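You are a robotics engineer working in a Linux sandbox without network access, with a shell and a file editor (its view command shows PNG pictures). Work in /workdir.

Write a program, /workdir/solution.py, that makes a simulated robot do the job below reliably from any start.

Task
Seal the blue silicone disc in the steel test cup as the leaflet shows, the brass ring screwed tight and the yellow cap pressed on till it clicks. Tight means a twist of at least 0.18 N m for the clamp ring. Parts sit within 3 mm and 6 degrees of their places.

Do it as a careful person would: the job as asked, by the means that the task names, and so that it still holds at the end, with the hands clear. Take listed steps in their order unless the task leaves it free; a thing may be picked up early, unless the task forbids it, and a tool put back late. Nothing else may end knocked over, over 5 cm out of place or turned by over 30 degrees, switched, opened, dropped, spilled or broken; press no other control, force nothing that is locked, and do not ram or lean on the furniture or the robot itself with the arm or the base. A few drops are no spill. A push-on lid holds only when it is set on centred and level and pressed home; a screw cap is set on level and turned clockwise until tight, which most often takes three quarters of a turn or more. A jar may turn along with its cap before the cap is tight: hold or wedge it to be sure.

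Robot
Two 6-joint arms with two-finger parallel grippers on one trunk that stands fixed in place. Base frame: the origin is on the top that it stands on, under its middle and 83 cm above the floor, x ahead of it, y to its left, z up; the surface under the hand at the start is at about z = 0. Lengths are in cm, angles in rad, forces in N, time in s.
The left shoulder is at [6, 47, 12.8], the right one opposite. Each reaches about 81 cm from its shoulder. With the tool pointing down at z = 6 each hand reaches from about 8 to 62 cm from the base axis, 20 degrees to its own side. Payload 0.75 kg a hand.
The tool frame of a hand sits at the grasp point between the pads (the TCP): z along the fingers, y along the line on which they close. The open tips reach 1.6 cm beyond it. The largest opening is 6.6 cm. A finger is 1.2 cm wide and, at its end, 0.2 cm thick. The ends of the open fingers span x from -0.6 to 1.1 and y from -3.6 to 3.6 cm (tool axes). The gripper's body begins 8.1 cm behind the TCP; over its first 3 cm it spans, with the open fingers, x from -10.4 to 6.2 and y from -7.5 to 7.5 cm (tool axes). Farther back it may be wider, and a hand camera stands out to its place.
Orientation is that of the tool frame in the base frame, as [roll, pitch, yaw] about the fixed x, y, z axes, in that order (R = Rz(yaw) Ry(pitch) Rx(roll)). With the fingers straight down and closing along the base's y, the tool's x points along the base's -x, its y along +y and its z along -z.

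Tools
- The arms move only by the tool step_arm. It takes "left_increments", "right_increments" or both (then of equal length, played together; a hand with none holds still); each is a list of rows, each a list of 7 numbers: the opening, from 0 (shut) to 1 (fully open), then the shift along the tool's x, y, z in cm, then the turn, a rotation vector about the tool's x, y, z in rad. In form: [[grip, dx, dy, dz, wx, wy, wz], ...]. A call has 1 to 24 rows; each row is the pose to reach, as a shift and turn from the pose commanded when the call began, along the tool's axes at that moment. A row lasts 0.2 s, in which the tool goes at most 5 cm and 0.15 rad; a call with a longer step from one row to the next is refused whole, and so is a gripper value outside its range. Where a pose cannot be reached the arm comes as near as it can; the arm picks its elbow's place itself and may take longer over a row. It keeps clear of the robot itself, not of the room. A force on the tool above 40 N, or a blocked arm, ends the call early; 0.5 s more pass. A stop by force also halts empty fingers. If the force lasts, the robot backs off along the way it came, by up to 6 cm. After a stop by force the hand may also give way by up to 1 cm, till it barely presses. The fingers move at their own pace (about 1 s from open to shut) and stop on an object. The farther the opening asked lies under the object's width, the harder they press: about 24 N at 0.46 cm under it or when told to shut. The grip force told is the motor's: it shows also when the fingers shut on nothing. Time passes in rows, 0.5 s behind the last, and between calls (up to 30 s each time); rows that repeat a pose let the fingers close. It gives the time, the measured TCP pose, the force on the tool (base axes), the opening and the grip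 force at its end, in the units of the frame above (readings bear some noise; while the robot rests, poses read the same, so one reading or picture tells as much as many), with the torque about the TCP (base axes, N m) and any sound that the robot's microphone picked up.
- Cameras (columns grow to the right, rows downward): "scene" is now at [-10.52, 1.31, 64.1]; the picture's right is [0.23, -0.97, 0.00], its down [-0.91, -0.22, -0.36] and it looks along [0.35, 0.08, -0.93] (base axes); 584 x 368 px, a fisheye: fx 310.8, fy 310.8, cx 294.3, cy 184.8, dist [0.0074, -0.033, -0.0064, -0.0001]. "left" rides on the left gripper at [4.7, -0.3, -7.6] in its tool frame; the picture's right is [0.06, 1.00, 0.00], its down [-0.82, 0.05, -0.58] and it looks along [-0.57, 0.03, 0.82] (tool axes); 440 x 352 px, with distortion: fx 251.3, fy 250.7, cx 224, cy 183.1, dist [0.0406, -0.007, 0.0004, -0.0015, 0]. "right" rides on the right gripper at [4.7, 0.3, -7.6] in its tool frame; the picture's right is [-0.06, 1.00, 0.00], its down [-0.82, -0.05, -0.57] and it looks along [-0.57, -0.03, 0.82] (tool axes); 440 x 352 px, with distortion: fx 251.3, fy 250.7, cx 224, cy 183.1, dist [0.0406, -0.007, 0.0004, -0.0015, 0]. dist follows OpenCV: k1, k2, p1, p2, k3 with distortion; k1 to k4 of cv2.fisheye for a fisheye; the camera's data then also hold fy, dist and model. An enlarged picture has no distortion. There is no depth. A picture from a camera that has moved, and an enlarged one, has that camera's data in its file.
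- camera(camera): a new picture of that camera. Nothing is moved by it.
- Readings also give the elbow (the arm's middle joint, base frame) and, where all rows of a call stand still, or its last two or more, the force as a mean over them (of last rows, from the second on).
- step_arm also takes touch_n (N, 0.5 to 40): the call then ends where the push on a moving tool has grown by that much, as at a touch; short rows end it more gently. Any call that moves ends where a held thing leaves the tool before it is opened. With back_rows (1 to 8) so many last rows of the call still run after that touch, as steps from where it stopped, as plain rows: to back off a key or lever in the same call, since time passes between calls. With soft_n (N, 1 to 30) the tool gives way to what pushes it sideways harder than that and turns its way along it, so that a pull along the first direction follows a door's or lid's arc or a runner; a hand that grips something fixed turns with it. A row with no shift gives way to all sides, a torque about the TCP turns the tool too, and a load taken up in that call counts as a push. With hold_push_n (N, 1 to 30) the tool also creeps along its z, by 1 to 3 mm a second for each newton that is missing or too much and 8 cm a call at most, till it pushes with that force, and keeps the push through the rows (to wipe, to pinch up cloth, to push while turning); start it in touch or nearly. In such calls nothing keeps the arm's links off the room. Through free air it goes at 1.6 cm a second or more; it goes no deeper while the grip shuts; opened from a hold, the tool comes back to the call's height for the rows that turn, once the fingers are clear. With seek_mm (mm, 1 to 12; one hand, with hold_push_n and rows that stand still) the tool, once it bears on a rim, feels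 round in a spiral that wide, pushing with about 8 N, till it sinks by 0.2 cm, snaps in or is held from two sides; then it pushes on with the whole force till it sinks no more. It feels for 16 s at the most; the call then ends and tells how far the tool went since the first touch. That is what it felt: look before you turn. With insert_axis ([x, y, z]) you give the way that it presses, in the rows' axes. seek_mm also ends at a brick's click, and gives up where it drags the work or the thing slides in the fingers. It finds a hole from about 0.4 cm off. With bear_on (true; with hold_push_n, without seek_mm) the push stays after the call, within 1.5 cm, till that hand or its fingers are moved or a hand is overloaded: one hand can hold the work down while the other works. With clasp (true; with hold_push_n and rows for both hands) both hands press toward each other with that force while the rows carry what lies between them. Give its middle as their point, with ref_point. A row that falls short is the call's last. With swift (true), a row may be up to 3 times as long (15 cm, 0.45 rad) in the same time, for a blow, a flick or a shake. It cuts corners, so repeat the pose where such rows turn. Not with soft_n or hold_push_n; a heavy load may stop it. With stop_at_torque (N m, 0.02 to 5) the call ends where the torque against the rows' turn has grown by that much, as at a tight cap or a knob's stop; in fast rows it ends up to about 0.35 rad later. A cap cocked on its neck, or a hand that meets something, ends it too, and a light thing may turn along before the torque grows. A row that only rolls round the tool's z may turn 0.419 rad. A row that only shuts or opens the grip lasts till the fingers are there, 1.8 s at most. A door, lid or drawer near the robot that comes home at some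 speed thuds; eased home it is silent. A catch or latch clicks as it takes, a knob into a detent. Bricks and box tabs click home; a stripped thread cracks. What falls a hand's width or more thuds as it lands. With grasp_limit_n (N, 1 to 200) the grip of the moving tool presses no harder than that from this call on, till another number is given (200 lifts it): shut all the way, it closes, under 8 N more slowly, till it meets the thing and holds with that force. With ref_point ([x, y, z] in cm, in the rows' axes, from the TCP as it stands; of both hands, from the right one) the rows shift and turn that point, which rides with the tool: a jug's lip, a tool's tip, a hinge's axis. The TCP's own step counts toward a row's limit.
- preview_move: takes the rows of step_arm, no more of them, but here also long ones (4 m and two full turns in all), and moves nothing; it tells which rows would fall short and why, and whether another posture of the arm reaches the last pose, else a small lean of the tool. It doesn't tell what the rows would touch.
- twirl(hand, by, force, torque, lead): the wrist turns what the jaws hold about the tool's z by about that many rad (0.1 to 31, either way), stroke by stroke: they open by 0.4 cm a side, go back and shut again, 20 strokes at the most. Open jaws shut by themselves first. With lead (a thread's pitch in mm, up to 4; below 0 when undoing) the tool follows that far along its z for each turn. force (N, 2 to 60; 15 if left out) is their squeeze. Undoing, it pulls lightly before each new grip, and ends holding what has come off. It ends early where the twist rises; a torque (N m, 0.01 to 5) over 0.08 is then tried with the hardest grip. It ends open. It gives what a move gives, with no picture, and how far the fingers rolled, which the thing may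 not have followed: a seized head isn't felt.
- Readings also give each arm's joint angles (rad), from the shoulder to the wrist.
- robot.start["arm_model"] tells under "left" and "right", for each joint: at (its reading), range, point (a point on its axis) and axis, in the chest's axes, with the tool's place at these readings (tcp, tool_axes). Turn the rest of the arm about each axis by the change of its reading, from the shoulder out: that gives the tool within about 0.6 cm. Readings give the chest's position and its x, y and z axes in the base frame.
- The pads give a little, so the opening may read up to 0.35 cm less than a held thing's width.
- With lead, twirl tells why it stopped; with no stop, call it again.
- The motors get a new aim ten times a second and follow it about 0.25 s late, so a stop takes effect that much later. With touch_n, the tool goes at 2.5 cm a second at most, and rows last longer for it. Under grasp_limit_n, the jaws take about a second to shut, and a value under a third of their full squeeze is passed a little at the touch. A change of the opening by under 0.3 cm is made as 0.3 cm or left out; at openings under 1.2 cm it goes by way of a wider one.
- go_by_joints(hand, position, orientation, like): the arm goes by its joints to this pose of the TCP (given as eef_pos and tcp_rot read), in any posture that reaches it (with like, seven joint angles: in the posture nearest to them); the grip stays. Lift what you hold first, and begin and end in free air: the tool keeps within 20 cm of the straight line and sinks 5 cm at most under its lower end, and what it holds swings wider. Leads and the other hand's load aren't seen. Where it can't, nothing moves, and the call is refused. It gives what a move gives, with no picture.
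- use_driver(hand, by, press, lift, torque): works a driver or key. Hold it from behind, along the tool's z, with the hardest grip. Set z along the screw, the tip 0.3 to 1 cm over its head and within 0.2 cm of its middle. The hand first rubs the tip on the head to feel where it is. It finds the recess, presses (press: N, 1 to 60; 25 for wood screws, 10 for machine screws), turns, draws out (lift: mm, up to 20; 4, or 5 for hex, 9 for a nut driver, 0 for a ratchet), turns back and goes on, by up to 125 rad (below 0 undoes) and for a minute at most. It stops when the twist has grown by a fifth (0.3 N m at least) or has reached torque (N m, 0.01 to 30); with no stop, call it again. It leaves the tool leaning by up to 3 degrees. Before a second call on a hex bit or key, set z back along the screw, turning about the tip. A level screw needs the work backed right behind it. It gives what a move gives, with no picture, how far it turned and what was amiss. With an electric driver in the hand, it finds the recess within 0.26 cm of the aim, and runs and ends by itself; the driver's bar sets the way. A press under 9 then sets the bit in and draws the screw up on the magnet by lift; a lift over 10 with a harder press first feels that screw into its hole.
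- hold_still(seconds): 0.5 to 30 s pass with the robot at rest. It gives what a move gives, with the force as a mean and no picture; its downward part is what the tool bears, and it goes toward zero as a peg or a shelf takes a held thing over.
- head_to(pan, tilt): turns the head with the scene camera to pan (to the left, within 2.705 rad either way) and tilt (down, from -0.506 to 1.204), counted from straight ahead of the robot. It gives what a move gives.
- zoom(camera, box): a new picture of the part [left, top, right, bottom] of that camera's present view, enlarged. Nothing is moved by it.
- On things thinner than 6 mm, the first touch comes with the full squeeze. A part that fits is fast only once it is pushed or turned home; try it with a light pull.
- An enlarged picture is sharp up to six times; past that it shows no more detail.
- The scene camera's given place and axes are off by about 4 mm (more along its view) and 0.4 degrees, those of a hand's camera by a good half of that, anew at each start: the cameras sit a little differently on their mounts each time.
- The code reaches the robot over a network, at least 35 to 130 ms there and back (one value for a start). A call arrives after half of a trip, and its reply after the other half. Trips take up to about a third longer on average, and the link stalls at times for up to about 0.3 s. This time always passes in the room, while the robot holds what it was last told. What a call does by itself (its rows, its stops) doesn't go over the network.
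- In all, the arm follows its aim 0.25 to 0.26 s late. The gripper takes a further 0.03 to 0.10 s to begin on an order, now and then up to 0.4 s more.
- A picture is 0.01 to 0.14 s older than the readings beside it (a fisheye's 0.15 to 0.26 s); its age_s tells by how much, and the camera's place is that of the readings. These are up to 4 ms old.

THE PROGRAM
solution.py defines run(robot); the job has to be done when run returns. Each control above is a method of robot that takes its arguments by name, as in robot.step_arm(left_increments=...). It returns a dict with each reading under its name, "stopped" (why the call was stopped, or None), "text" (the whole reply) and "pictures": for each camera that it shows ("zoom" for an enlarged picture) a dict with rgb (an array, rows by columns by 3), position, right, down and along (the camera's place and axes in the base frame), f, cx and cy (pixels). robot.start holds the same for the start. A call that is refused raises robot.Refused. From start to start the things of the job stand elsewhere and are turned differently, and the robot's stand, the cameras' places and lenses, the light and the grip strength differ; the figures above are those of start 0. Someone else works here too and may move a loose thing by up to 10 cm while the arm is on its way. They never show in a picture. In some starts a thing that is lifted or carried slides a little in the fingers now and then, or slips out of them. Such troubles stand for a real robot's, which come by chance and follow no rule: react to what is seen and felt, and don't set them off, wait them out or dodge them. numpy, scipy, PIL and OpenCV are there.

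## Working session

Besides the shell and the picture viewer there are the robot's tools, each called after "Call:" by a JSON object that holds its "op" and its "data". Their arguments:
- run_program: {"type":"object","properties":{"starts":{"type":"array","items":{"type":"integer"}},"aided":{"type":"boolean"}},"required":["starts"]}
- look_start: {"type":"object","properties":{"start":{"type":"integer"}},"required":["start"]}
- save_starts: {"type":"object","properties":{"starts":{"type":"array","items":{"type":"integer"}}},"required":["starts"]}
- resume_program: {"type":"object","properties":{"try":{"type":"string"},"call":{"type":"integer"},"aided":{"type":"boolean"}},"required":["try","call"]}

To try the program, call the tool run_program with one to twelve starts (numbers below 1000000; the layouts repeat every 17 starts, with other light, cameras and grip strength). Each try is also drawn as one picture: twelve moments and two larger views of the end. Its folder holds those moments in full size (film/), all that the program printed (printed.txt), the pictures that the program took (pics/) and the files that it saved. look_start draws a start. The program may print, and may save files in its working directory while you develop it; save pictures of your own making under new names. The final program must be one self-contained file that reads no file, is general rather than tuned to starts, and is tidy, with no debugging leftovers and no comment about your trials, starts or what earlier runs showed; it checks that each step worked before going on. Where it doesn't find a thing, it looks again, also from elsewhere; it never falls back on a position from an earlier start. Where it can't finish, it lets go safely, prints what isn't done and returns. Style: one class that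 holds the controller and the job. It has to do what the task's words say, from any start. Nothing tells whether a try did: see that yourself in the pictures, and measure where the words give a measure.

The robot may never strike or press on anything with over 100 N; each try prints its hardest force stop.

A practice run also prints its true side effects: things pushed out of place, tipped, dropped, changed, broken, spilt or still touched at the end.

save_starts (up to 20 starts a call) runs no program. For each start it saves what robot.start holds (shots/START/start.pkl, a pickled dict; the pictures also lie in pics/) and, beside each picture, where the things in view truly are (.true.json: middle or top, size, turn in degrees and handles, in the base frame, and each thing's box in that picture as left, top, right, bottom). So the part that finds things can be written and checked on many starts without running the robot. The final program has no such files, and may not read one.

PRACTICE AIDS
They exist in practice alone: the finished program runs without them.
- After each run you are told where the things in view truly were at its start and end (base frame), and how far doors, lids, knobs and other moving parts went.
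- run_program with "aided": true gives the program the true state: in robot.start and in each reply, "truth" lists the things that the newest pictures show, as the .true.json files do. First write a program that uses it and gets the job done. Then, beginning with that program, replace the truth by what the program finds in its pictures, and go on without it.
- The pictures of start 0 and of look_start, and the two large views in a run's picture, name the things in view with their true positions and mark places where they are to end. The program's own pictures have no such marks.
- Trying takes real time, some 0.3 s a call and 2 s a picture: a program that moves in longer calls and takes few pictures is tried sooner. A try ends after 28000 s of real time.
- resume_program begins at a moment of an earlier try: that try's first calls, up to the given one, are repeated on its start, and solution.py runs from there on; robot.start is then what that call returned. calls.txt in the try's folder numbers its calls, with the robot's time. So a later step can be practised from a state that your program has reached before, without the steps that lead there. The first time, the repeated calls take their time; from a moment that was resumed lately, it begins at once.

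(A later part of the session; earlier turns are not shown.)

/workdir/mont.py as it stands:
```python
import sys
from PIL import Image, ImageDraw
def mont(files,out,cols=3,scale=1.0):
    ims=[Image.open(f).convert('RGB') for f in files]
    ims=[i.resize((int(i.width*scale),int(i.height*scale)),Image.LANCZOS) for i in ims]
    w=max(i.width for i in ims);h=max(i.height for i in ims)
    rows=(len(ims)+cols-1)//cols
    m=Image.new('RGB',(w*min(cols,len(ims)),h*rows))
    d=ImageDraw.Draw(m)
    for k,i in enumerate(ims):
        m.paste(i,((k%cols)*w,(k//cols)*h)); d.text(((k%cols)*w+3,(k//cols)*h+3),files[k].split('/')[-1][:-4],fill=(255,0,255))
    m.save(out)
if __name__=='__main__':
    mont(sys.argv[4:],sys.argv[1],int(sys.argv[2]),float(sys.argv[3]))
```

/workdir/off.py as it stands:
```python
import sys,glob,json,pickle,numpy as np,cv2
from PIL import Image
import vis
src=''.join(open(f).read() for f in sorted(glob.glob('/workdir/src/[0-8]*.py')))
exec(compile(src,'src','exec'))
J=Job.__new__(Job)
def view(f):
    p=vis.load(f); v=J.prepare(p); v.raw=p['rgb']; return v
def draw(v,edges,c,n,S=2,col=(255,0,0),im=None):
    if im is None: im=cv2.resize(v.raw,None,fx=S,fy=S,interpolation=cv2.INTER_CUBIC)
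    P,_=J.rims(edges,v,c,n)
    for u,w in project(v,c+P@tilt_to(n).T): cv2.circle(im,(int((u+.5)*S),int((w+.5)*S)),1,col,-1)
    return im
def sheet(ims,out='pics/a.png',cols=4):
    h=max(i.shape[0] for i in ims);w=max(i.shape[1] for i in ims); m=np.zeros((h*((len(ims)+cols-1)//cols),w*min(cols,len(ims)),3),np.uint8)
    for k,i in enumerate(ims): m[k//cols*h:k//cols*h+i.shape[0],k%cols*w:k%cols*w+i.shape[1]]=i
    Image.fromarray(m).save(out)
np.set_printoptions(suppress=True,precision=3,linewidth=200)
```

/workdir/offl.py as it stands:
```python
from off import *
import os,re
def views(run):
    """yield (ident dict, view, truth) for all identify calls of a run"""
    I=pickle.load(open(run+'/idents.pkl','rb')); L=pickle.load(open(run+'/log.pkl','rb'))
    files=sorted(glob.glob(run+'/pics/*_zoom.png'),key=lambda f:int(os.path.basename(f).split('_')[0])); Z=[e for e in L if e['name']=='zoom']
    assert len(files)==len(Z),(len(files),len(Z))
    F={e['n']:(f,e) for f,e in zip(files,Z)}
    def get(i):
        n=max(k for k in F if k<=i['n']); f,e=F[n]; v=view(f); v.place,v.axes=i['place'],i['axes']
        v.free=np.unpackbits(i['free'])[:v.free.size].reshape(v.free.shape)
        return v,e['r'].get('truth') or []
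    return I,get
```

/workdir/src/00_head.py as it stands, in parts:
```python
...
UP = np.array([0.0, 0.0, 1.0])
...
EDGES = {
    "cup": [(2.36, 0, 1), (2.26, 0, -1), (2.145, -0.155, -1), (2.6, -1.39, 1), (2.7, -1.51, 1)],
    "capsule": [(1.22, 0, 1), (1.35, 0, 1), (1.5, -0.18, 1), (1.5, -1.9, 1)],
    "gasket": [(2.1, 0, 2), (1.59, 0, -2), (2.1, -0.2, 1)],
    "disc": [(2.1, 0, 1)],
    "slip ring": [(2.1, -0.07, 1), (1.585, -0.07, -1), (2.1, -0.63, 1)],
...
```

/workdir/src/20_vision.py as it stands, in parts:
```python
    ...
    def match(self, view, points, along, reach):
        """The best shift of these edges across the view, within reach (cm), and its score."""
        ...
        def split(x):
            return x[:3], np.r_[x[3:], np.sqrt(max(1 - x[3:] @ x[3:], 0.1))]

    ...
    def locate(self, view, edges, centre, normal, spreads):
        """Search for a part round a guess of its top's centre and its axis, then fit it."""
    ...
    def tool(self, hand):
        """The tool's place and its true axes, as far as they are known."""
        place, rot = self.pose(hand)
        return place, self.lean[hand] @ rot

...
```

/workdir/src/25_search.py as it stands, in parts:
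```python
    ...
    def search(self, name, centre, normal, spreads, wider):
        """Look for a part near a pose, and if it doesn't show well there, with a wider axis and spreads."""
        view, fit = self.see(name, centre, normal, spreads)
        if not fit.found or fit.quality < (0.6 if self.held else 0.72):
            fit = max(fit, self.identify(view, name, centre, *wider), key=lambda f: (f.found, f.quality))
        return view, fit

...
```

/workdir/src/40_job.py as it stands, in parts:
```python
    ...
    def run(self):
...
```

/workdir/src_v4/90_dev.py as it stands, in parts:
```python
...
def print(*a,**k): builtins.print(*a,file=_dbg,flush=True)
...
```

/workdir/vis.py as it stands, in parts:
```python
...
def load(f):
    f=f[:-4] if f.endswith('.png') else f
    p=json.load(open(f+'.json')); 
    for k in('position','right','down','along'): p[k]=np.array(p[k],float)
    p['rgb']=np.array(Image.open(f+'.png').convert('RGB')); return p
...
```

```bash
cd /workdir && cat > cand2.py <<'E'
from off import *
import collections
R=pickle.load(open('cand.pkl','rb'))
# best per (file,label,place)
B={}
for r in R:
    lab=r['lab']
    if 'gasket' in lab and 'stand' not in lab: lab='G ready' if abs(r['z']-1.7)<.15 else 'G fallen' if r['z']<1.55 else 'G other'
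    k=(r['run'],lab,round(r['c'][0]/2.5),round(r['c'][1]/2.5))
    if k not in B or r['s']>B[k]['s']: B[k]=dict(r,lab=lab)
G=collections.defaultdict(list)
for r in B.values(): G[r['lab']].append(r)
def q(v): return ' '.join('%.2f'%x for x in np.percentile(v,[0,10,50,90,100]))
for lab,rs in sorted(G.items()):
    rs=[r for r in rs if r['s']>.45]
    if len(rs)<2: continue
    m,i,b,o=[np.array([r['col'][k].value for r in rs]) for k in range(4)]; bl=np.array([r['col'][2].blue for r in rs]); med=np.array([r['med'] for r in rs]); s=np.array([r['s'] for r in rs])
    ok=(b<np.clip(.95*m,95,135))&(bl>.7)
    print('%-28s n%3d pass %3d | s %s | b %s | b/in %s | b/out %s'%(lab[:28],len(rs),ok.sum(),q(s[ok]) if ok.any() else '-',' '.join('%d'%x for x in np.percentile(b,[0,10,50,90,100])),q(b/i),q(b/o)))
E
python3 cand2.py
```

```text
G fallen                     n 44 pass  40 | s 0.50 0.61 0.69 0.87 0.96 | b 55 56 63 83 190 | b/in 0.45 0.47 0.90 0.96 1.42 | b/out 0.44 0.47 0.81 0.94 2.98
G other                      n 41 pass  18 | s 0.62 0.78 0.90 0.94 0.95 | b 54 63 157 214 249 | b/in 0.29 0.32 0.80 1.15 2.53 | b/out 0.42 0.55 1.53 1.97 3.04
G ready                      n117 pass 112 | s 0.57 0.81 0.93 0.96 0.97 | b 51 58 71 106 176 | b/in 0.36 0.38 0.40 1.03 1.58 | b/out 0.47 0.53 0.56 0.78 1.05
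clamp ring                   n110 pass   1 | s 0.49 0.49 0.49 0.49 0.49 | b 55 94 119 152 220 | b/in 0.43 0.93 2.39 2.86 3.40 | b/out 0.60 0.68 0.88 1.61 2.07
desiccant capsule            n 87 pass  66 | s 0.47 0.58 0.71 0.78 0.96 | b 66 95 119 147 161 | b/in 0.33 0.57 0.71 0.85 1.01 | b/out 0.56 0.80 0.87 1.33 1.74
dust cap                     n 67 pass   0 | s - | b 196 217 244 255 255 | b/in 0.79 0.99 1.00 1.00 1.00 | b/out 1.42 1.70 2.78 3.27 3.39
none                         n133 pass  55 | s 0.45 0.46 0.57 0.83 0.87 | b 74 104 135 188 239 | b/in 0.52 0.68 0.91 1.07 3.35 | b/out 0.74 0.84 1.27 1.74 2.26
parts board                  n  2 pass   2 | s 0.48 0.50 0.60 0.69 0.72 | b 121 122 128 133 134 | b/in 0.70 0.71 0.73 0.75 0.76 | b/out 0.83 0.84 0.91 0.97 0.99
sealed button tin            n 57 pass   6 | s 0.53 0.53 0.55 0.57 0.57 | b 109 135 200 255 255 | b/in 0.56 0.63 0.83 1.01 1.01 | b/out 0.74 0.89 1.50 1.61 1.71
sealed pad case              n 37 pass   0 | s - | b 196 210 225 247 251 | b/in 0.91 0.93 0.96 1.00 1.00 | b/out 1.00 1.01 1.04 1.36 1.56
silicone disc                n103 pass   3 | s 0.51 0.54 0.66 0.81 0.85 | b 78 164 211 247 255 | b/in 0.38 0.83 0.98 1.00 1.95 | b/out 0.73 1.44 1.76 1.90 2.96
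slip ring                    n 93 pass  11 | s 0.46 0.52 0.69 0.85 0.87 | b 62 127 238 254 255 | b/in 0.63 0.83 1.95 3.13 4.59 | b/out 0.82 0.97 2.10 3.01 4.28
stand:clamp ring             n 19 pass   1 | s 0.55 0.55 0.55 0.55 0.55 | b 55 61 115 139 151 | b/in 0.47 0.48 0.84 2.71 3.17 | b/out 0.61 0.86 1.21 1.66 1.95
stand:desiccant capsule      n  2 pass   2 | s 0.53 0.53 0.53 0.53 0.53 | b 117 117 117 118 118 | b/in 1.21 1.21 1.22 1.22 1.22 | b/out 0.88 0.88 0.88 0.89 0.89
stand:dust cap               n  6 pass   0 | s - | b 175 183 192 245 253 | b/in 0.74 0.77 0.88 0.99 0.99 | b/out 1.37 1.37 1.92 2.56 2.56
stand:flat gasket            n 70 pass  49 | s 0.53 0.75 0.82 0.86 0.90 | b 64 99 118 151 194 | b/in 0.40 0.66 0.72 0.84 1.44 | b/out 0.60 0.75 0.85 0.97 1.04
stand:parts board            n  2 pass   1 | s 0.81 0.81 0.81 0.81 0.81 | b 120 122 132 141 143 | b/in 0.65 0.66 0.70 0.75 0.76 | b/out 0.76 0.78 0.84 0.90 0.91
stand:sealed button tin      n 15 pass   6 | s 0.48 0.51 0.56 0.58 0.59 | b 107 112 145 193 201 | b/in 0.55 0.57 0.71 0.90 1.06 | b/out 0.77 0.83 0.96 1.64 1.66
stand:sealed pad case        n  5 pass   0 | s - | b 213 215 233 234 234 | b/in 0.90 0.93 0.97 0.99 0.99 | b/out 1.01 1.02 1.03 1.27 1.28
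stand:silicone disc          n 30 pass  13 | s 0.56 0.63 0.69 0.73 0.74 | b 118 122 136 185 211 | b/in 0.93 0.96 1.06 1.18 1.24 | b/out 0.88 0.88 0.90 0.93 1.40
stand:slip ring              n 24 pass  20 | s 0.46 0.52 0.80 0.86 0.88 | b 89 96 120 147 164 | b/in 0.64 0.67 0.70 0.90 0.94 | b/out 0.74 0.77 0.85 0.98 1.01
stand:test cup               n  6 pass   3 | s 0.46 0.51 0.70 0.73 0.74 | b 72 89 127 159 178 | b/in 0.65 0.67 0.78 0.85 0.86 | b/out 1.09 1.10 1.25 1.50 1.62
test cup                     n 80 pass  32 | s 0.49 0.51 0.62 0.77 0.88 | b 48 106 135 191 209 | b/in 0.35 0.77 0.87 1.01 1.35 | b/out 0.49 1.03 1.24 1.62 2.09
```

```bash
cd /workdir && cat > cand3.py <<'E'
from off import *
import collections
R=pickle.load(open('cand.pkl','rb'))
B={}
for r in R:
    lab=r['lab']
    if 'gasket' in lab and 'stand' not in lab: lab='G ready' if abs(r['z']-1.7)<.15 else 'G fallen' if r['z']<1.55 else 'G other'
    k=(r['run'],lab,round(r['c'][0]/2.5),round(r['c'][1]/2.5))
    if k not in B or r['s']>B[k]['s']: B[k]=dict(r,lab=lab)
G=collections.defaultdict(list); P={}
for r in B.values():
    if r['s']>.5:
        if r['f'] not in P: P[r['f']]=np.percentile(cv2.imread(r['f']).max(2),[3,10,50,90])
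        r['p']=P[r['f']]; G[r['lab']].append(r)
pickle.dump(dict(G),open('cand3.pkl','wb'))
def q(v): return ' '.join('%.2f'%x for x in np.percentile(v,[0,10,50,90,100]))
for lab in ('G fallen','G ready','stand:flat gasket','stand:slip ring','stand:silicone disc','slip ring','desiccant capsule','none','test cup'):
    rs=G[lab]; b=np.array([r['col'][2].value for r in rs]); p=np.array([r['p'] for r in rs])
    print('%-20s'%lab,'| b/p3',q(b/p[:,0]),'| b/p10',q(b/p[:,1]),'| b/p90',q(b/p[:,3]))
for lab in ('G fallen','G ready'):
    for r in sorted(G[lab],key=lambda r:-r['col'][2].value)[:12]: print(lab,r['run'][5:],r['n'],'s%.2f d%.1f z%.1f'%(r['s'],r['d'],r['z']),r['tilt'],[int(c.value) for c in r['col']],r['p'])
E
python3 cand3.py
```

```text
G fallen             | b/p3 0.99 1.12 1.50 1.78 5.60 | b/p10 0.81 0.83 0.94 1.08 3.23 | b/p90 0.25 0.28 0.37 0.44 1.30
G ready              | b/p3 1.13 1.40 1.65 2.07 3.17 | b/p10 0.85 0.89 0.98 1.29 1.78 | b/p90 0.28 0.37 0.41 0.51 0.72
stand:flat gasket    | b/p3 1.18 1.95 2.47 3.27 5.56 | b/p10 0.89 1.43 1.68 2.07 3.46 | b/p90 0.36 0.52 0.67 0.82 0.93
stand:slip ring      | b/p3 1.68 2.38 2.79 3.42 3.54 | b/p10 1.35 1.43 1.53 1.88 1.91 | b/p90 0.57 0.62 0.68 0.73 0.87
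stand:silicone disc  | b/p3 2.30 2.38 2.63 3.55 3.89 | b/p10 1.64 1.82 1.93 2.08 2.73 | b/p90 0.54 0.57 0.64 0.85 0.91
slip ring            | b/p3 1.68 3.27 5.42 6.81 7.21 | b/p10 0.97 1.85 3.27 3.70 3.91 | b/p90 0.39 0.72 1.35 1.54 1.63
desiccant capsule    | b/p3 1.28 2.21 2.66 3.40 5.21 | b/p10 0.89 1.43 1.64 1.94 3.24 | b/p90 0.29 0.56 0.67 0.80 0.92
none                 | b/p3 1.94 2.16 3.10 4.46 6.83 | b/p10 1.52 1.60 1.81 3.22 4.45 | b/p90 0.45 0.53 0.70 1.01 1.54
test cup             | b/p3 0.97 2.39 3.08 4.01 6.49 | b/p10 0.70 1.60 1.84 2.60 3.30 | b/p90 0.28 0.60 0.75 0.99 1.23
G fallen 054_start55 242 s0.75 d0.2 z0.7 16 [200, 198, 190, 65] [ 34.  59.  77. 146.]
G fallen 054_start55 242 s0.76 d0.2 z0.7 16 [200, 198, 190, 63] [ 34.  59.  77. 146.]
G fallen 054_start55 242 s0.72 d0.5 z0.7 16 [199, 196, 180, 115] [ 34.  59.  77. 146.]
G fallen 054_start53 398 s0.67 d0.3 z0.1 0 [97, 89, 83, 93] [ 62.  78.  97. 245.]
G fallen 054_start53 398 s0.70 d0.3 z0.1 0 [97, 90, 83, 93] [ 62.  78.  97. 245.]
G fallen 054_start58 176 s0.57 d0.7 z0.1 0 [90, 84, 81, 88] [ 49.  75.  97. 192.]
G fallen 055_start58 320 s0.66 d0.7 z0.1 0 [93, 85, 81, 91] [ 49.  76.  97. 192.]
G fallen 055_start58 179 s0.65 d0.6 z0.1 0 [93, 86, 81, 90] [ 49.  76.  97. 192.]
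G fallen 054_start57 482 s0.84 d0.9 z0.9 0 [158, 139, 71, 75] [ 58.  72.  91. 153.]
G fallen 054_start58 311 s0.64 d0.7 z0.1 0 [86, 79, 71, 83] [ 61.  86. 105. 203.]
G fallen 055_start57 306 s0.82 d0.9 z0.9 0 [157, 135, 71, 92] [ 40.  66.  86. 162.]
G fallen 054_start58 469 s0.50 d0.8 z0.1 0 [83, 75, 69, 78] [ 61.  78. 100. 248.]
G ready 054_start53 37 s0.59 d1.0 z1.7 0 [200, 93, 142, 154] [ 45.  80. 106. 198.]
G ready 054_start58 35 s0.57 d0.5 z1.7 0 [191, 87, 138, 156] [ 49.  79. 107. 202.]
G ready 055_start58 178 s0.57 d0.3 z1.7 0 [154, 86, 130, 152] [ 49.  78. 107. 202.]
G ready 054_start53 182 s0.83 d0.5 z1.6 20 [175, 88, 122, 176] [ 64.  84.  99. 248.]
G ready 058_start76 5 s0.60 d0.7 z1.7 0 [167, 83, 118, 140] [ 43.  73.  95. 175.]
G ready 054_start53 5 s0.73 d1.0 z1.7 0 [193, 85, 116, 143] [ 43.  79. 104. 194.]
G ready 054_start53 5 s0.76 d0.5 z1.7 0 [195, 138, 115, 135] [ 43.  79. 104. 194.]
G ready 054_start53 182 s0.83 d0.6 z1.6 20 [180, 89, 109, 176] [ 64.  84.  99. 248.]
G ready 054_start54 33 s0.60 d0.7 z1.7 0 [170, 158, 107, 124] [ 41.  65.  87. 165.]
G ready 058_start83 33 s0.77 d0.1 z1.7 0 [207, 104, 105, 146] [ 55.  83. 110. 205.]
G ready 058_start78 161 s0.79 d0.7 z1.7 0 [174, 79, 99, 123] [ 63.  80.  95. 160.]
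G ready 054_start51 66 s0.60 d0.5 z1.7 0 [158, 83, 94, 127] [ 35.  64.  85. 168.]
```

```bash
cd /workdir && cat > cand4.py <<'E'
from off import *
import collections
R=pickle.load(open('cand.pkl','rb')); P={}
for r in R:
    if r['f'] not in P: P[r['f']]=np.percentile(cv2.imread(r['f']).max(2),10)
    r['k']=r['col'][2].value/P[r['f']]
# group tiles of one survey
S=collections.defaultdict(list); last={}
for r in sorted(R,key=lambda r:(r['run'],r['n'])):
    k=last.get(r['run'])
    if k is None or r['n']-k[1]>2: k=(r['n'],r['n'])
    last[r['run']]=(k[0],r['n']); S[(r['run'],k[0])].append(r)
for thr in (1.25,1.35,1.45,9):
    rec=[];fal=[];low=[]
    for k,rs in S.items():
        ok=[r for r in rs if r['k']<thr and r['col'][2].blue>.7 and r['col'][2].value<np.clip(.95*r['col'][0].value,95,135)]
        T=[r for r in rs if r['lab']=='flat gasket' and r['z']<1.9]
        places=[]
        for r in sorted(T,key=lambda r:-r['s']):
            if all(np.hypot(*(r['c']-p['c'])[:2])>3 for p in places): places.append(r)
        for p in places:
            s=max([r['s'] for r in ok if np.hypot(*(r['c']-p['c'])[:2])<2]+[0]); rec.append((s,p['s'],p['z'],k))
        f=max([(r['s'],r['lab']) for r in ok if r['lab']!='flat gasket' and r['lab']!='test cup']+[(0,'')]); fal.append(f+(k,))
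    ready=[s for s,_,z,_ in rec if abs(z-1.7)<.15]; fallen=[s for s,_,z,_ in rec if z<1.55]
    print(thr,'ready',len(ready),np.percentile(ready,[0,2,10,50]).round(2),'fallen',len(fallen),np.percentile(fallen,[0,5,10,50]).round(2),'false',np.percentile([f[0] for f in fal],[50,80,90,95,100]).round(2))
    if thr==1.35:
        print([(round(s,2),round(b,2),z,k[0][5:],k[1]) for s,b,z,k in sorted(rec)[:14]])
        print(collections.Counter((f[1],f[2][0][5:]) for f in fal if f[0]>.55))
E
python3 cand4.py
```

```text
1.25 ready 364 [0.64 0.79 0.9  0.94] fallen 169 [0.   0.5  0.57 0.65] false [0.   0.51 0.63 0.79 0.96]
1.35 ready 364 [0.72 0.8  0.9  0.94] fallen 169 [0.   0.5  0.57 0.65] false [0.   0.64 0.82 0.83 0.96]
[(0, 0.54, 0.7, '055_start55', 303), (0.44, 0.69, 0.7, '054_start55', 274), (0.47, 0.47, 0.1, '054_start53', 289), (0.49, 0.49, 0.1, '058_start80', 294), (0.49, 0.49, 0.1, '058_start80', 322), (0.5, 0.5, 0.1, '058_start80', 354), (0.5, 0.5, 0.1, '058_start80', 374), (0.5, 0.5, 0.1, '058_start80', 278), (0.5, 0.76, 0.7, '054_start55', 242), (0.5, 0.5, 0.1, '058_start80', 266), (0.5, 0.5, 0.1, '058_start80', 338), (0.51, 0.51, 0.1, '058_start80', 310), (0.52, 0.52, 0.1, '058_start80', 358), (0.54, 0.54, 0.1, '058_start80', 378)]
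Counter({('desiccant capsule', '055_start61'): 32, ('desiccant capsule', '058_start78'): 25, ('slip ring', '058_start82'): 9, ('stand:flat gasket', '055_start62'): 7, ('slip ring', '054_start55'): 6, ('slip ring', '058_start81'): 6, ('slip ring', '054_start57'): 5, ('stand:flat gasket', '054_start56'): 3, ('stand:flat gasket', '054_start51'): 2, ('stand:flat gasket', '054_start52'): 2, ('desiccant capsule', '054_start55'): 2, ('desiccant capsule', '054_start56'): 2, ('none', '054_start58'): 2, ('desiccant capsule', '055_start55'): 2, ('desiccant capsule', '054_start51'): 1, ('desiccant capsule', '054_start52'): 1, ('desiccant capsule', '054_start53'): 1, ('desiccant capsule', '054_start58'): 1, ('desiccant capsule', '055_start51'): 1, ('slip ring', '055_start57'): 1, ('desiccant capsule', '055_start58'): 1, ('slip ring', '055_start58'): 1, ('silicone disc', '055_start59'): 1, ('desiccant capsule', '055_start60'): 1, ('stand:test cup', '055_start60'): 1, ('stand:slip ring', '055_start60'): 1, ('clamp ring', '058_start78'): 1, ('silicone disc', '058_start81'): 1})
1.45 ready 364 [0.74 0.8  0.9  0.94] fallen 169 [0.   0.5  0.57 0.65] false [0.55 0.81 0.84 0.85 0.96]
9 ready 364 [0.74 0.8  0.9  0.94] fallen 169 [0.44 0.5  0.57 0.65] false [0.81 0.84 0.85 0.86 0.96]
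```

```bash
cd /workdir && grep -n "STOPPED" runs/058_start*/dbg.txt | grep -v -i "torque\|twist" | cut -c1-220; awk '$1>=196 && $1<=216 || /SETBACK/' runs/058_start84/dbg.txt | cut -c1-170 | head -40
```

```text
runs/058_start75/dbg.txt:61:114 STOPPED stopped in row 2 (left hand): the held thing left the tool; the commanded pose is now the measured one
runs/058_start80/dbg.txt:44:95 STOPPED stopped in row 2 (left hand): the held thing left the tool; the commanded pose is now the measured one
runs/058_start80/dbg.txt:76:168 STOPPED stopped in row 3 (left hand): the held thing left the tool; the commanded pose is now the measured one
runs/058_start80/dbg.txt:93:208 STOPPED stopped in row 2 (left hand): the held thing left the tool; the commanded pose is now the measured one
runs/058_start80/dbg.txt:103:233 STOPPED stopped in row 2 (left hand): the held thing left the tool; the commanded pose is now the measured one
runs/058_start80/dbg.txt:107:240 STOPPED stopped in row 2 (left hand): the held thing left the tool; the commanded pose is now the measured one
runs/058_start84/dbg.txt:111:209 STOPPED stopped in row 3 (left hand): the force on the tool passed its limit at 40 N (the readings are from after the stop); the commanded pose is now the measured one
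runs/058_start84/dbg.txt:189:372 STOPPED stopped in row 5 (right hand): the held thing left the tool; the commanded pose is now the measured one
SETBACK the gasket is not in the fingers @145
SETBACK the gasket is not where it was seen @156
SETBACK the gasket is not where it was seen @172
SETBACK the gasket is not where it was seen @187
198 328s gasket OK q0.87 s1.00 tool [0.06 0.66 4.59] tilt [0.1 0.1] at [23.81  1.59  0.34] d [ 0.35  0.31 -0.6 ]
200 330s gasket OK q0.98 s1.00 tool [-0.14 -0.1   0.86] tilt [-0.4 -0. ] at [23.87  1.52  0.28] d [ 0.05 -0.07 -0.07]
202  jaws 1.6 200.0 -> 1.6 0.1
208  jaws 0.0 8.0 -> 0.52 7.8
209 STOPPED stopped in row 3 (left hand): the force on the tool passed its limit at 40 N (the readings are from after the stop); the commanded pose is now the measured on
SETBACK stopped in row 3 (left hand): the force on the tool passed its limit a @209
210 345s gasket OK q0.72 s0.63 tool [ 0.22 -1.75  0.19] tilt [-4.4 -0.4] at [23.94  1.47  0.48] d [ 0.01  0.11 -0.22]
SETBACK the gasket is not in the fingers @210
214 353s cup OK q0.93 s1.00 tool [ 0.12 -0.05  2.72] tilt [-0.1  0.1] at [25.03 -4.14  4.57] d [-0.01 -0.01  0.02]
214 353s gasket NO q0.04 s1.00 tool [ 0.1  -0.03  3.2 ] tilt [-0.2 -0.1] at [25.05 -4.13  4.1 ] d [0.02 0.01 0.02]
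214 353s gasket OK q0.69 s1.00 tool [ 0.16 -0.05  2.72] tilt [0.6 0. ] at [24.99 -4.15  4.58] d [-0.04 -0.   -0.2 ]
SETBACK the gasket is not where it was seen @222
SETBACK the gasket is not where it was seen @236
SETBACK the gasket is not where it was seen @249
SETBACK the gasket is not where it was seen @265
SETBACK stopped in row 5 (right hand): the held thing left the tool; the comma @372
SETBACK the slip ring is not in the fingers @376
SETBACK the clamp ring is not where it was seen @413
```

```bash
cd /workdir && python3 - <<'E'
import pickle,numpy as np
L=pickle.load(open('runs/058_start84/log.pkl','rb'))
for e in L[198:214]:
    r=e['r']
    if 'left_eef_pos' in r: print(e['n'],e['name'],len(e['kw'].get('left_increments',[])),r['left_eef_pos'],r['left_tcp_rot'],r['left_force'],r['left_opening'],r['left_finger_force'],(r.get('stopped') or '')[:20],np.round(e['cmd']['left'][0],2))
    T=r.get('truth')
    if T: print('    ',[(t['name'][:6],t['centre'],t.get('tilt')) for t in T if 'cup' in t['name'] or 'gask' in t['name']])
E
grep -i "force" runs/058_start84/printed.txt | head; python3 mont.py /tmp/m.png 3 1 runs/058_start84/v198_gask.jpg runs/058_start84/v200_gask.jpg runs/058_start84/v210_gask.jpg
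```

```text
     [('test c', [25.5, -4.1, 2.2], 0), ('flat g', [24.2, 1.3, 0.1], 180), ('flat g', [25.5, -4.2, 3.4], 0)]
199 step_arm 7 [24.18, 1.16, 2.74] [-3.094, -0.005, 2.096] [-2.1, 6.6, -0.8] 5.4 0.1  [23.55  0.67  6.64]
     [('test c', [25.5, -4.1, 2.2], 0), ('flat g', [24.2, 1.3, 0.1], 180), ('flat g', [25.5, -4.2, 3.4], 0)]
     [('test c', [25.5, -4.1, 2.2], 0), ('flat g', [24.2, 1.3, 0.1], 180), ('flat g', [25.5, -4.2, 3.4], 0)]
201 step_arm 7 [25.57, 2.03, 2.43] [-3.089, -0.011, 2.1] [-1.1, 1.8, -1.8] 5.4 0.1  [23.99  1.02  2.85]
     [('test c', [25.5, -4.1, 2.2], 0), ('flat g', [24.2, 1.3, 0.1], 180), ('flat g', [25.5, -4.2, 3.4], 0)]
202 step_arm 1 [25.59, 2.0, 2.45] [-3.089, -0.009, 2.1] [-0.9, -2.1, -1.2] 1.6 0.1  [25.62  1.82  2.99]
     [('test c', [25.5, -4.1, 2.2], 0), ('flat g', [24.2, 1.3, 0.1], 180), ('flat g', [25.5, -4.2, 3.4], 0)]
203 step_arm 4 [25.67, 1.9, 2.09] [-3.087, -0.007, 2.091] [-3.1, 4.2, -1.5] 1.6 0.1  [25.62  1.82  2.99]
     [('test c', [25.5, -4.1, 2.2], 0), ('flat g', [24.2, 1.3, 0.1], 180), ('flat g', [25.5, -4.2, 3.4], 0)]
204 step_arm 4 [25.87, 1.79, 2.09] [-3.093, 0.003, 2.089] [-0.3, -0.4, -0.9] 1.6 0.0  [25.72  1.77  2.51]
     [('test c', [25.5, -4.1, 2.2], 0), ('flat g', [24.2, 1.3, 0.1], 180), ('flat g', [25.5, -4.2, 3.4], 0)]
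205 step_arm 4 [25.71, 2.04, 2.1] [-3.093, -0.011, 2.088] [-1.7, 1.9, -0.9] 1.6 0.1  [25.76  1.84  2.51]
     [('test c', [25.5, -4.1, 2.2], 0), ('flat g', [24.2, 1.3, 0.1], 180), ('flat g', [25.5, -4.2, 3.4], 0)]
206 step_arm 4 [25.74, 2.0, 2.12] [-3.093, -0.009, 2.088] [-0.4, 3.1, -1.5] 1.6 0.2  [25.73  1.88  2.51]
     [('test c', [25.5, -4.1, 2.2], 0), ('flat g', [24.2, 1.3, 0.1], 180), ('flat g', [25.5, -4.2, 3.4], 0)]
207 step_arm 6 [25.69, 1.79, 1.84] [-3.086, 0.003, 2.092] [-5.2, 8.0, 0.7] 1.6 0.1  [25.75  1.83  2.51]
     [('test c', [25.5, -4.1, 2.2], 0), ('flat g', [24.2, 1.3, 0.1], 180), ('flat g', [25.5, -4.2, 3.4], 0)]
208 step_arm 8 [25.8, 1.8, 1.85] [-3.088, 0.003, 2.089] [-3.6, 6.6, -0.2] 0.52 7.8  [25.75  1.74  1.94]
     [('test c', [25.5, -4.1, 2.2], 0), ('flat g', [24.1, 1.4, 0.1], 180), ('flat g', [25.5, -4.2, 3.4], 0)]
209 step_arm 5 [25.86, 1.64, 2.27] [-3.087, 0.009, 2.089] [1.8, -1.3, 2.2] 0.0 18.9 stopped in row 3 (le [25.75  1.74  1.94]
211 step_arm 1 [25.86, 1.64, 2.25] [-3.087, 0.009, 2.089] [1.2, -2.6, 1.7] 6.6 0.1  [25.86  1.64  2.27]
212 step_arm 9 [25.74, 1.69, 7.64] [-3.084, 0.0, 2.084] [0.2, 0.4, -2.1] 6.6 0.2  [25.86  1.64  2.27]
213 step_arm 17 [25.73, -4.08, 8.9] [-3.112, -0.042, 3.14] [-4.1, 9.9, -2.3] 6.6 0.1  [25.78  1.51  8.4 ]
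```

View /tmp/m.png

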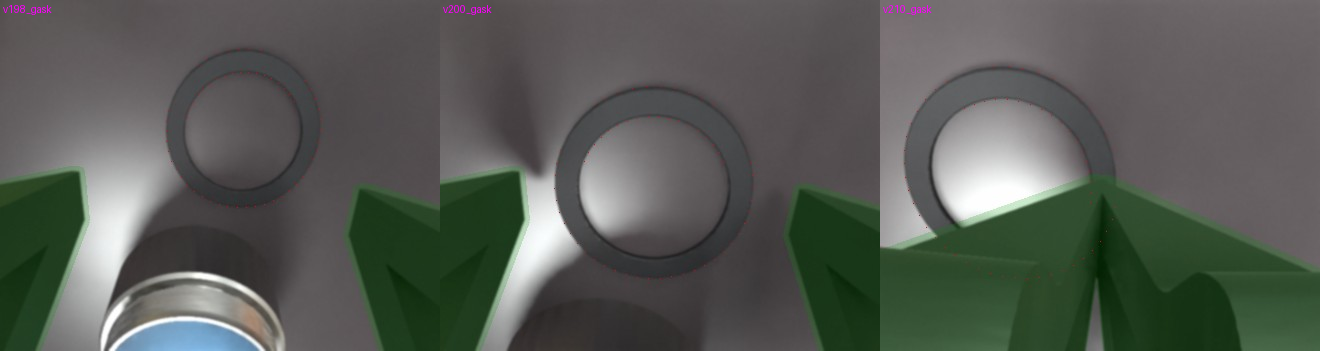

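```bash
cd /workdir && cat > wg.py <<'E'
"""wall grips / flat grips: how far down the tool went and the outcome"""
import sys,glob,re,pickle,numpy as np
for r in sys.argv[1:]:
  for d in sorted(glob.glob(f'runs/{r}_start*')):
    T=open(d+'/dbg.txt').read().split('\n'); L=None
    for i,l in enumerate(T):
        m=re.match(r'(\d+)  jaws 0.0 8.0 -> (\S+) (\S+)',l)
        if m:
            pre=next(x for x in T[i::-1] if ' OK ' in x)
            if not re.search('gasket|disc',pre): continue
            L=L or pickle.load(open(d+'/log.pkl','rb')); n=int(m[1]); h='left' if 'left_increments' in L[n]['kw'] else 'right'
            top=float(re.search(r'at \[(.*?)\]',pre)[1].split()[2]); z=[L[k]['r'][h+'_eef_pos'][2]-1.6-top for k in (n-2,n-1,n)]
            nxt=[x for x in T[i+1:i+6]]
            print(d[5:].replace('_start','/'),n,pre.split()[2],'open',m[2],'tip-top %.2f %.2f %.2f'%tuple(z),'Fz',L[n-1]['r'][h+'_force'][2],'|',' | '.join(re.sub(r'^\d+ +(\d+s )?| s\d\.\d\d| at .*','',x)[:62] for x in nxt[:2]))
E
python3 wg.py 054 055 057 058
```

```text
054/51 267 disc open 4.05 tip-top 0.22 -0.10 -0.09 Fz 5.1 | disc OK q0.91 tool [-0.03  0.   -0.1 ] tilt [0.3 0.2] | feel 8.73
054/51 335 gasket open 0.54 tip-top 0.37 -0.10 -0.13 Fz 2.4 | gasket OK q0.75 tool [-0.04 -1.8  -0.09] tilt [-0.1 -0.2] | feel 5.90
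054/52 399 disc open 4.1 tip-top 0.31 -0.09 -0.09 Fz 3.8 | disc OK q0.97 tool [-0.01  0.01 -0.11] tilt [0.3 0. ] | feel 6.67
054/53 304 disc open 4.12 tip-top 0.37 -0.14 -0.13 Fz 0.4 | disc OK q0.79 tool [-0.1   0.02 -0.19] tilt [-1.7 -0.7] | feel 6.23
054/53 366 gasket open 0.53 tip-top 0.33 -0.14 -0.15 Fz -0.8 | gasket OK q0.86 tool [-0.04 -1.78 -0.1 ] tilt [-0.   0.4] | feel 10.40
054/53 433 gasket open 0.53 tip-top 0.29 -0.12 -0.09 Fz -0.9 | gasket OK q0.82 tool [-0.07 -1.77 -0.08] tilt [-0.1  0.3] | feel 7.30
054/55 179 gasket open 0.0 tip-top 0.65 0.66 0.64 Fz 16.0 | gasket NO q0.12 tool [ 0.35 -1.8   0.18] tilt [0.  0.8] | gasket NO q0.33 tool [ 0.3  -2.22  0.63] tilt [-4.1 -6.4]
054/55 193 gasket open 0.53 tip-top 0.26 -0.10 -0.09 Fz 1.2 | gasket OK q0.80 tool [-0.04  1.83 -0.11] tilt [-0.8  0.6] | feel 8.27
054/55 256 disc open 3.96 tip-top 0.02 -0.43 -0.40 Fz 1.4 | disc NO q0.32 tool [-0.02  0.18 -0.38] tilt [  5.8 -14.6] | disc OK q1.00 tool [-0.28  0.01 -0.47] tilt [ -4.1 -25.4]
054/55 292 disc open 4.08 tip-top -0.01 -0.45 -0.44 Fz 0.5 | disc NO q0.12 tool [-0.   -0.19 -0.36] tilt [  6.4 -14.7] | disc OK q0.97 tool [-0.43  0.01 -0.23] tilt [  4.3 -13.4]
054/57 328 disc open 4.12 tip-top 0.04 -0.41 -0.43 Fz 2.5 | disc OK q0.95 tool [ 0.02  0.01 -0.1 ] tilt [  3.2 -20.8] | feel 5.83
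054/57 496 gasket open 0.53 tip-top 0.38 -0.05 -0.07 Fz 0.9 | gasket OK q0.73 tool [-0.01 -1.78 -0.08] tilt [0.3 0.3] | feel 7.33
054/58 188 disc open 0.0 tip-top 0.71 0.73 0.69 Fz 18.4 | disc NO q0.10 tool [ 0.4  -0.01  0.71] tilt [-0.3  0.2] | disc NO q0.40 tool [0.58 0.38 0.71] tilt [16.2 14.2]
054/58 206 disc open 0.0 tip-top 0.76 0.78 0.72 Fz 17.4 | disc NO q0.17 tool [ 0.19 -0.04  0.62] tilt [ 0.3 -0.2] | disc NO q0.44 tool [ 0.28 -0.14  0.75] tilt [16.1 14.7]
054/58 237 disc open 0.0 tip-top 0.75 0.77 0.19 Fz 11.9 | disc OK q0.77 tool [ 0.06 -0.12  0.39] tilt [ 0.2 -1.2] | disc OK q0.95 tool [0.11 0.56 2.61] tilt [-0.  -0.3]
054/58 252 disc open 0.0 tip-top 0.73 0.75 0.70 Fz 14.7 | disc NO q0.08 tool [ 0.5  -0.01  0.64] tilt [-0.2 -0.4] | disc NO q0.35 tool [0.37 0.68 0.65] tilt [19.6  7.6]
054/58 267 disc open 4.06 tip-top 0.31 0.02 0.01 Fz 1.8 | disc OK q0.86 tool [ 0.2   0.02 -0.07] tilt [-0.7  0.8] | feel 7.03
055/51 235 disc open 4.08 tip-top 0.31 -0.12 -0.10 Fz 2.5 | disc OK q0.96 tool [-0.03 -0.   -0.11] tilt [ 0.2 -0.6] | feel 8.50
055/51 276 gasket open 0.54 tip-top 0.27 -0.08 -0.08 Fz 2.7 | gasket OK q0.87 tool [-0.05 -1.79 -0.08] tilt [-0.4 -0.1] | feel 8.13
055/51 324 gasket open 0.54 tip-top 0.37 -0.10 -0.11 Fz 1.8 | gasket OK q0.85 tool [-0.06 -1.8  -0.14] tilt [-0.3  0.2] | feel 8.53
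055/55 316 disc open 4.08 tip-top 0.05 -0.36 -0.33 Fz 1.5 | disc NO q0.41 tool [-0.03  0.03 -0.58] tilt [  4.2 -10.9] | disc OK q1.00 tool [-0.39  0.01 -0.16] tilt [  3.2 -11.9]
055/55 355 gasket open 0.54 tip-top 0.06 -0.46 -0.46 Fz -0.2 | gasket OK q0.90 tool [-0.06 -1.79 -0.21] tilt [  6.1 -14.2] | feel 8.10
055/55 385 gasket open 0.52 tip-top -0.05 -0.67 -0.63 Fz 0.5 | gasket OK q0.89 tool [-0.02 -1.81 -0.37] tilt [  6.1 -15.2] | feel 7.97
055/57 230 disc open 4.12 tip-top -0.03 -0.37 -0.42 Fz 1.7 | disc OK q0.97 tool [ 0.04  0.01 -0.11] tilt [  3.1 -20.4] | feel 6.57
055/57 317 gasket open 0.53 tip-top 0.30 -0.09 -0.08 Fz 2.1 | gasket OK q0.69 tool [-0.01 -1.78 -0.08] tilt [ 0.5 -0.8] | feel 7.93
055/58 302 gasket open 0.56 tip-top 0.24 -0.12 -0.12 Fz 3.5 | gasket OK q0.83 tool [-0.02 -1.78 -0.17] tilt [-1.4  0.8] | feel 6.27
055/58 330 gasket open 0.53 tip-top 0.21 -0.14 -0.13 Fz 0.6 | gasket OK q0.86 tool [ 0.01 -1.8  -0.12] tilt [-0.6  0.3] | feel 8.87
055/59 212 gasket open 0.52 tip-top 0.15 -0.52 -0.53 Fz 0.8 | gasket OK q0.70 tool [-0.06 -1.81 -0.32] tilt [  2.6 -15.5] | feel 8.03
055/59 242 gasket open 0.55 tip-top -0.00 -0.57 -0.58 Fz 0.6 | gasket OK q0.56 tool [-0.01 -1.78 -0.39] tilt [  2.6 -14.3] | gasket OK q0.63 tool [-0.05 -1.8  -0.32] tilt [  2.6 -11.3]
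055/60 186 gasket open 0.53 tip-top 0.35 -0.09 -0.08 Fz 6.2 | gasket OK q0.67 tool [-0.05  1.8  -0.07] tilt [ 1. -0.] | feel 8.30
055/60 264 disc open 4.13 tip-top 0.09 -0.45 -0.45 Fz -1.2 | disc OK q0.91 tool [-0.05  0.01 -0.26] tilt [  4.  -15.5] | feel 7.33
055/60 335 gasket open 0.56 tip-top 0.38 -0.05 -0.05 Fz 3.7 | gasket OK q0.77 tool [-0.05 -1.81 -0.06] tilt [0. 0.] | feel 5.83
058/80 400 gasket open 0.53 tip-top 0.32 -0.07 -0.06 Fz -1.0 | gasket OK q0.72 tool [-0.07 -1.78 -0.05] tilt [-0.  -0.2] | feel 8.17
058/82 317 gasket open 0.56 tip-top 0.38 -0.15 -0.13 Fz 3.6 | gasket OK q0.95 tool [-0.04 -1.8  -0.1 ] tilt [-0.6  0.1] | feel 5.60
058/84 208 gasket open 0.52 tip-top 0.24 -0.04 -0.03 Fz 0.7 | STOPPED stopped in row 3 (left hand): the force on the tool pa | SETBACK stopped in row 3 (left hand): the force on the tool pa
058/84 313 gasket open 0.0 tip-top 0.30 -0.10 0.10 Fz -0.4 | gasket OK q1.00 tool [ 0.32 -1.89  0.79] tilt [-1.5 -0.8] | jaws 1.6 200.0 -> 1.6 0.1
058/84 326 gasket open 0.55 tip-top 0.32 -0.13 -0.08 Fz -0.4 | gasket OK q0.72 tool [-0.05  1.82 -0.06] tilt [-0.9 -0.6] | feel 8.27
```

```bash
cd /workdir && cat > rel.py <<'E'
"""state at each release over the cup and what inspect then said"""
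import sys,glob,re,pickle,numpy as np
rows=[]
for r in sys.argv[1:]:
  for d in sorted(glob.glob(f'runs/{r}_start*')):
    I=pickle.load(open(d+'/idents.pkl','rb')); T=open(d+'/dbg.txt').read().split('\n')
    for i,l in enumerate(T):
        if l.startswith('INSPECT'):
            name=re.match(r'INSPECT \w+ (.*?) (True|False)',l)[1]
            if name not in('gasket','disc','slip ring','capsule'): continue
            n=int(next(x for x in T[i::-1] if x[0].isdigit()).split()[0])
            prev=[k for k in I if k['n']<n]
            if not prev or n-prev[-1]['n']>4: continue
            m=prev[-1]['n']; h=[k for k in prev if k['n']==m and k['name']==name]; c=[k for k in prev if k['n']==m and k['name']=='cup']
            if not h or not c: continue
            h=max(h,key=lambda k:k['fit'].quality)['fit']; c=c[-1]; seat=c['fit'].centre if c['fit'].quality>=.65 and c['fit'].seen>=.15 else c['centre']
            e=h.centre-seat; tool=re.search(r'tool \[(.*?)\]',next(x for x in T if x.startswith('%d '%m) and name in x))[1].split()
            rows.append((d[5:],m,name,np.hypot(*e[:2]),e[2],-float(tool[2]),np.degrees(np.arccos(h.normal[2])),c['fit'].quality,l.split()[1],sum(k['name']=='cup' and m-25<k['n']<=m for k in I)))
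for name in ('capsule','gasket','disc','slip ring'):
    A=np.array([r[3:8]+(r[9],) for r in rows if r[2]==name]); print(name,len(A))
    for k,w in enumerate(('miss','top above rim','depth','tilt','cup q','looks')): print('    ',w,np.percentile(A[:,k],[0,10,50,90,100]).round(2))
for r in rows:
    if r[8]=='False' or '81' in r[0]: print(r[0],r[1],r[2],np.round(r[3:8],2),r[8])
E
python3 rel.py 053 054 055 057 058
```

```text
Traceback (most recent call last):
  File "/workdir/rel.py", line 9, in <module>
    name=re.match(r'INSPECT \w+ (.*?) (True|False)',l)[1]
         ~~~~~~~~~~~~~~~~~~~~~~~~~~~~~~~~~~~~~~~~~~~~~^^^
TypeError: 'NoneType' object is not subscriptable
```

```bash
cd /workdir && python3 rel.py 055 057 058
```

```text
capsule 23
     miss [0.01 0.01 0.03 0.06 0.38]
     top above rim [-0.01  1.21  1.32  1.39  1.42]
     depth [-3.58  1.03  1.12  1.19  1.21]
     tilt [ 0.02  0.39  1.22  2.59 18.08]
     cup q [0.9  0.93 0.96 0.97 0.97]
     looks [2. 2. 3. 4. 4.]
gasket 42
     miss [0.01 0.02 0.04 0.06 0.07]
     top above rim [-0.86  0.27  0.57  0.68  0.79]
     depth [-3.03  0.06  0.36  0.43  0.5 ]
     tilt [0.08 0.32 0.83 1.76 2.11]
     cup q [0.88 0.91 0.94 0.96 0.97]
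     looks [2. 2. 2. 3. 3.]
disc 21
     miss [0.01 0.02 0.04 0.06 0.08]
     top above rim [-0.75  0.44  0.59  0.67  0.75]
     depth [-2.93  0.1   0.35  0.4   0.44]
     tilt [0.53 0.93 1.36 2.45 2.58]
     cup q [0.82 0.83 0.92 0.97 0.97]
     looks [2. 2. 2. 3. 4.]
slip ring 27
     miss [0.01 0.02 0.05 0.37 0.51]
     top above rim [0.44 0.47 0.87 0.96 1.01]
     depth [-2.6  -2.29  0.58  0.66  0.71]
     tilt [ 0.11  0.31  0.71  8.46 15.31]
     cup q [0.77 0.8  0.94 0.96 0.98]
     looks [1.  2.  2.  3.4 5. ]
058_start78 34 capsule [0.02 1.25 1.07 1.1  0.93] False
058_start78 38 capsule [ 3.800e-01 -1.000e-02 -3.580e+00  1.808e+01  9.000e-01] False
058_start81 36 capsule [0.06 1.2  1.21 1.43 0.97] True
058_start81 76 gasket [0.06 0.68 0.38 0.45 0.95] True
058_start81 106 disc [0.04 0.6  0.3  1.44 0.94] True
058_start81 150 gasket [0.06 0.65 0.4  0.86 0.94] True
058_start81 180 slip ring [0.03 0.85 0.67 0.35 0.96] False
058_start81 217 slip ring [ 0.14  0.58 -2.4   7.35  0.91] False
058_start81 253 slip ring [ 0.16  0.63 -2.09  7.99  0.84] False
058_start81 450 slip ring [ 0.4   0.47 -2.21  9.02  0.81] False
058_start81 479 slip ring [ 0.51  0.44 -2.6   8.09  0.78] False
058_start81 482 slip ring [ 0.49  0.48 -1.72 11.24  0.78] False
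058_start81 501 slip ring [ 0.35  0.46 -2.47 15.31  0.77] False
```

```bash
cd /workdir && cat > ins.py <<'E'
from offl import *
from multiprocessing import Pool
def one(run):
    I,get=views(run); out=[]
    for i in I:
        if i['name'] in('gasket','disc') and tuple(i['spreads'])==(0.05,0.08,0.03):
            v,T=get(i); E=i['edges'] or EDGES[i['name']]
            f=J.locate(v,E,i['centre'],UP,(0.08,0.15,0.1)); g=i['fit']
            if g.quality>.4 or f.quality>.5: out.append((run[5:],i['n'],i['name'],g.quality,np.degrees(np.arccos(g.normal[2])),f.quality,np.degrees(np.arccos(f.normal[2])),(f.centre-i['centre'])[2]))
    return out
with Pool(2) as p: R=sum(p.map(one,[d for r in sys.argv[1:] for d in sorted(glob.glob(f'runs/{r}_start*'))]),[])
for name in('gasket','disc'):
    A=np.array([r[3:] for r in R if r[2]==name]); print(name,len(A)); print(np.percentile(A,[0,10,50,90,100],axis=0).round(2))
for r in R:
    if r[3]<.75 or r[6]>4 or '81' in r[0]: print(r[:3],np.round(r[3:],2))
E
python3 ins.py 055 057 058; python3 mont.py /tmp/m.png 3 1 $(ls runs/058_start81/v15[0-9]_*.jpg runs/058_start81/v18[0-4]_*.jpg| head -6)
```

```text
gasket 55
[[ 0.5   0.08  0.67  0.42 -0.13]
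 [ 0.75  0.49  0.79  0.71 -0.09]
 [ 0.95  1.04  0.99  1.29  0.04]
 [ 1.    1.36  1.    2.34  0.09]
 [ 1.    2.32  1.    8.99  0.27]]
disc 29
[[ 0.61  0.17  0.73  0.28 -0.28]
 [ 0.67  0.27  0.86  0.54 -0.25]
 [ 0.78  0.52  0.93  1.48 -0.2 ]
 [ 0.86  1.04  1.    1.93 -0.08]
 [ 0.91  1.74  1.    3.29 -0.06]]
('055_start51', 182, 'gasket') [0.75 0.27 0.76 0.45 0.1 ]
('055_start51', 264, 'disc') [ 0.66  0.66  0.93  0.45 -0.24]
('055_start51', 345, 'gasket') [0.51 1.7  1.   8.   0.27]
('055_start57', 189, 'disc') [ 0.69  1.03  0.86  1.76 -0.25]
('055_start58', 252, 'disc') [ 0.7   1.07  0.92  0.55 -0.23]
('055_start59', 157, 'disc') [ 0.61  0.69  0.73  1.48 -0.21]
('055_start59', 191, 'disc') [ 0.62  0.29  1.    0.92 -0.25]
('055_start60', 245, 'disc') [ 0.68  1.57  0.92  0.7  -0.26]
('057_start67', 151, 'disc') [ 0.68  0.37  1.    0.48 -0.23]
('057_start70', 121, 'disc') [ 0.68  0.27  0.88  3.29 -0.12]
('057_start72', 97, 'gasket') [0.73 1.25 0.8  2.54 0.05]
('058_start75', 105, 'disc') [ 0.68  0.35  0.98  0.77 -0.23]
('058_start76', 95, 'disc') [ 0.69  0.52  1.    0.28 -0.24]
('058_start77', 129, 'disc') [ 0.67  0.17  0.88  1.9  -0.17]
('058_start81', 80, 'gasket') [0.9  1.13 0.91 1.27 0.05]
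('058_start81', 110, 'disc') [ 0.82  0.27  0.98  1.67 -0.23]
('058_start81', 154, 'gasket') [0.5  2.32 0.67 8.99 0.14]
('058_start82', 193, 'gasket') [0.72 1.66 0.78 2.51 0.02]
('058_start83', 141, 'gasket') [0.74 1.26 0.77 2.35 0.05]
```

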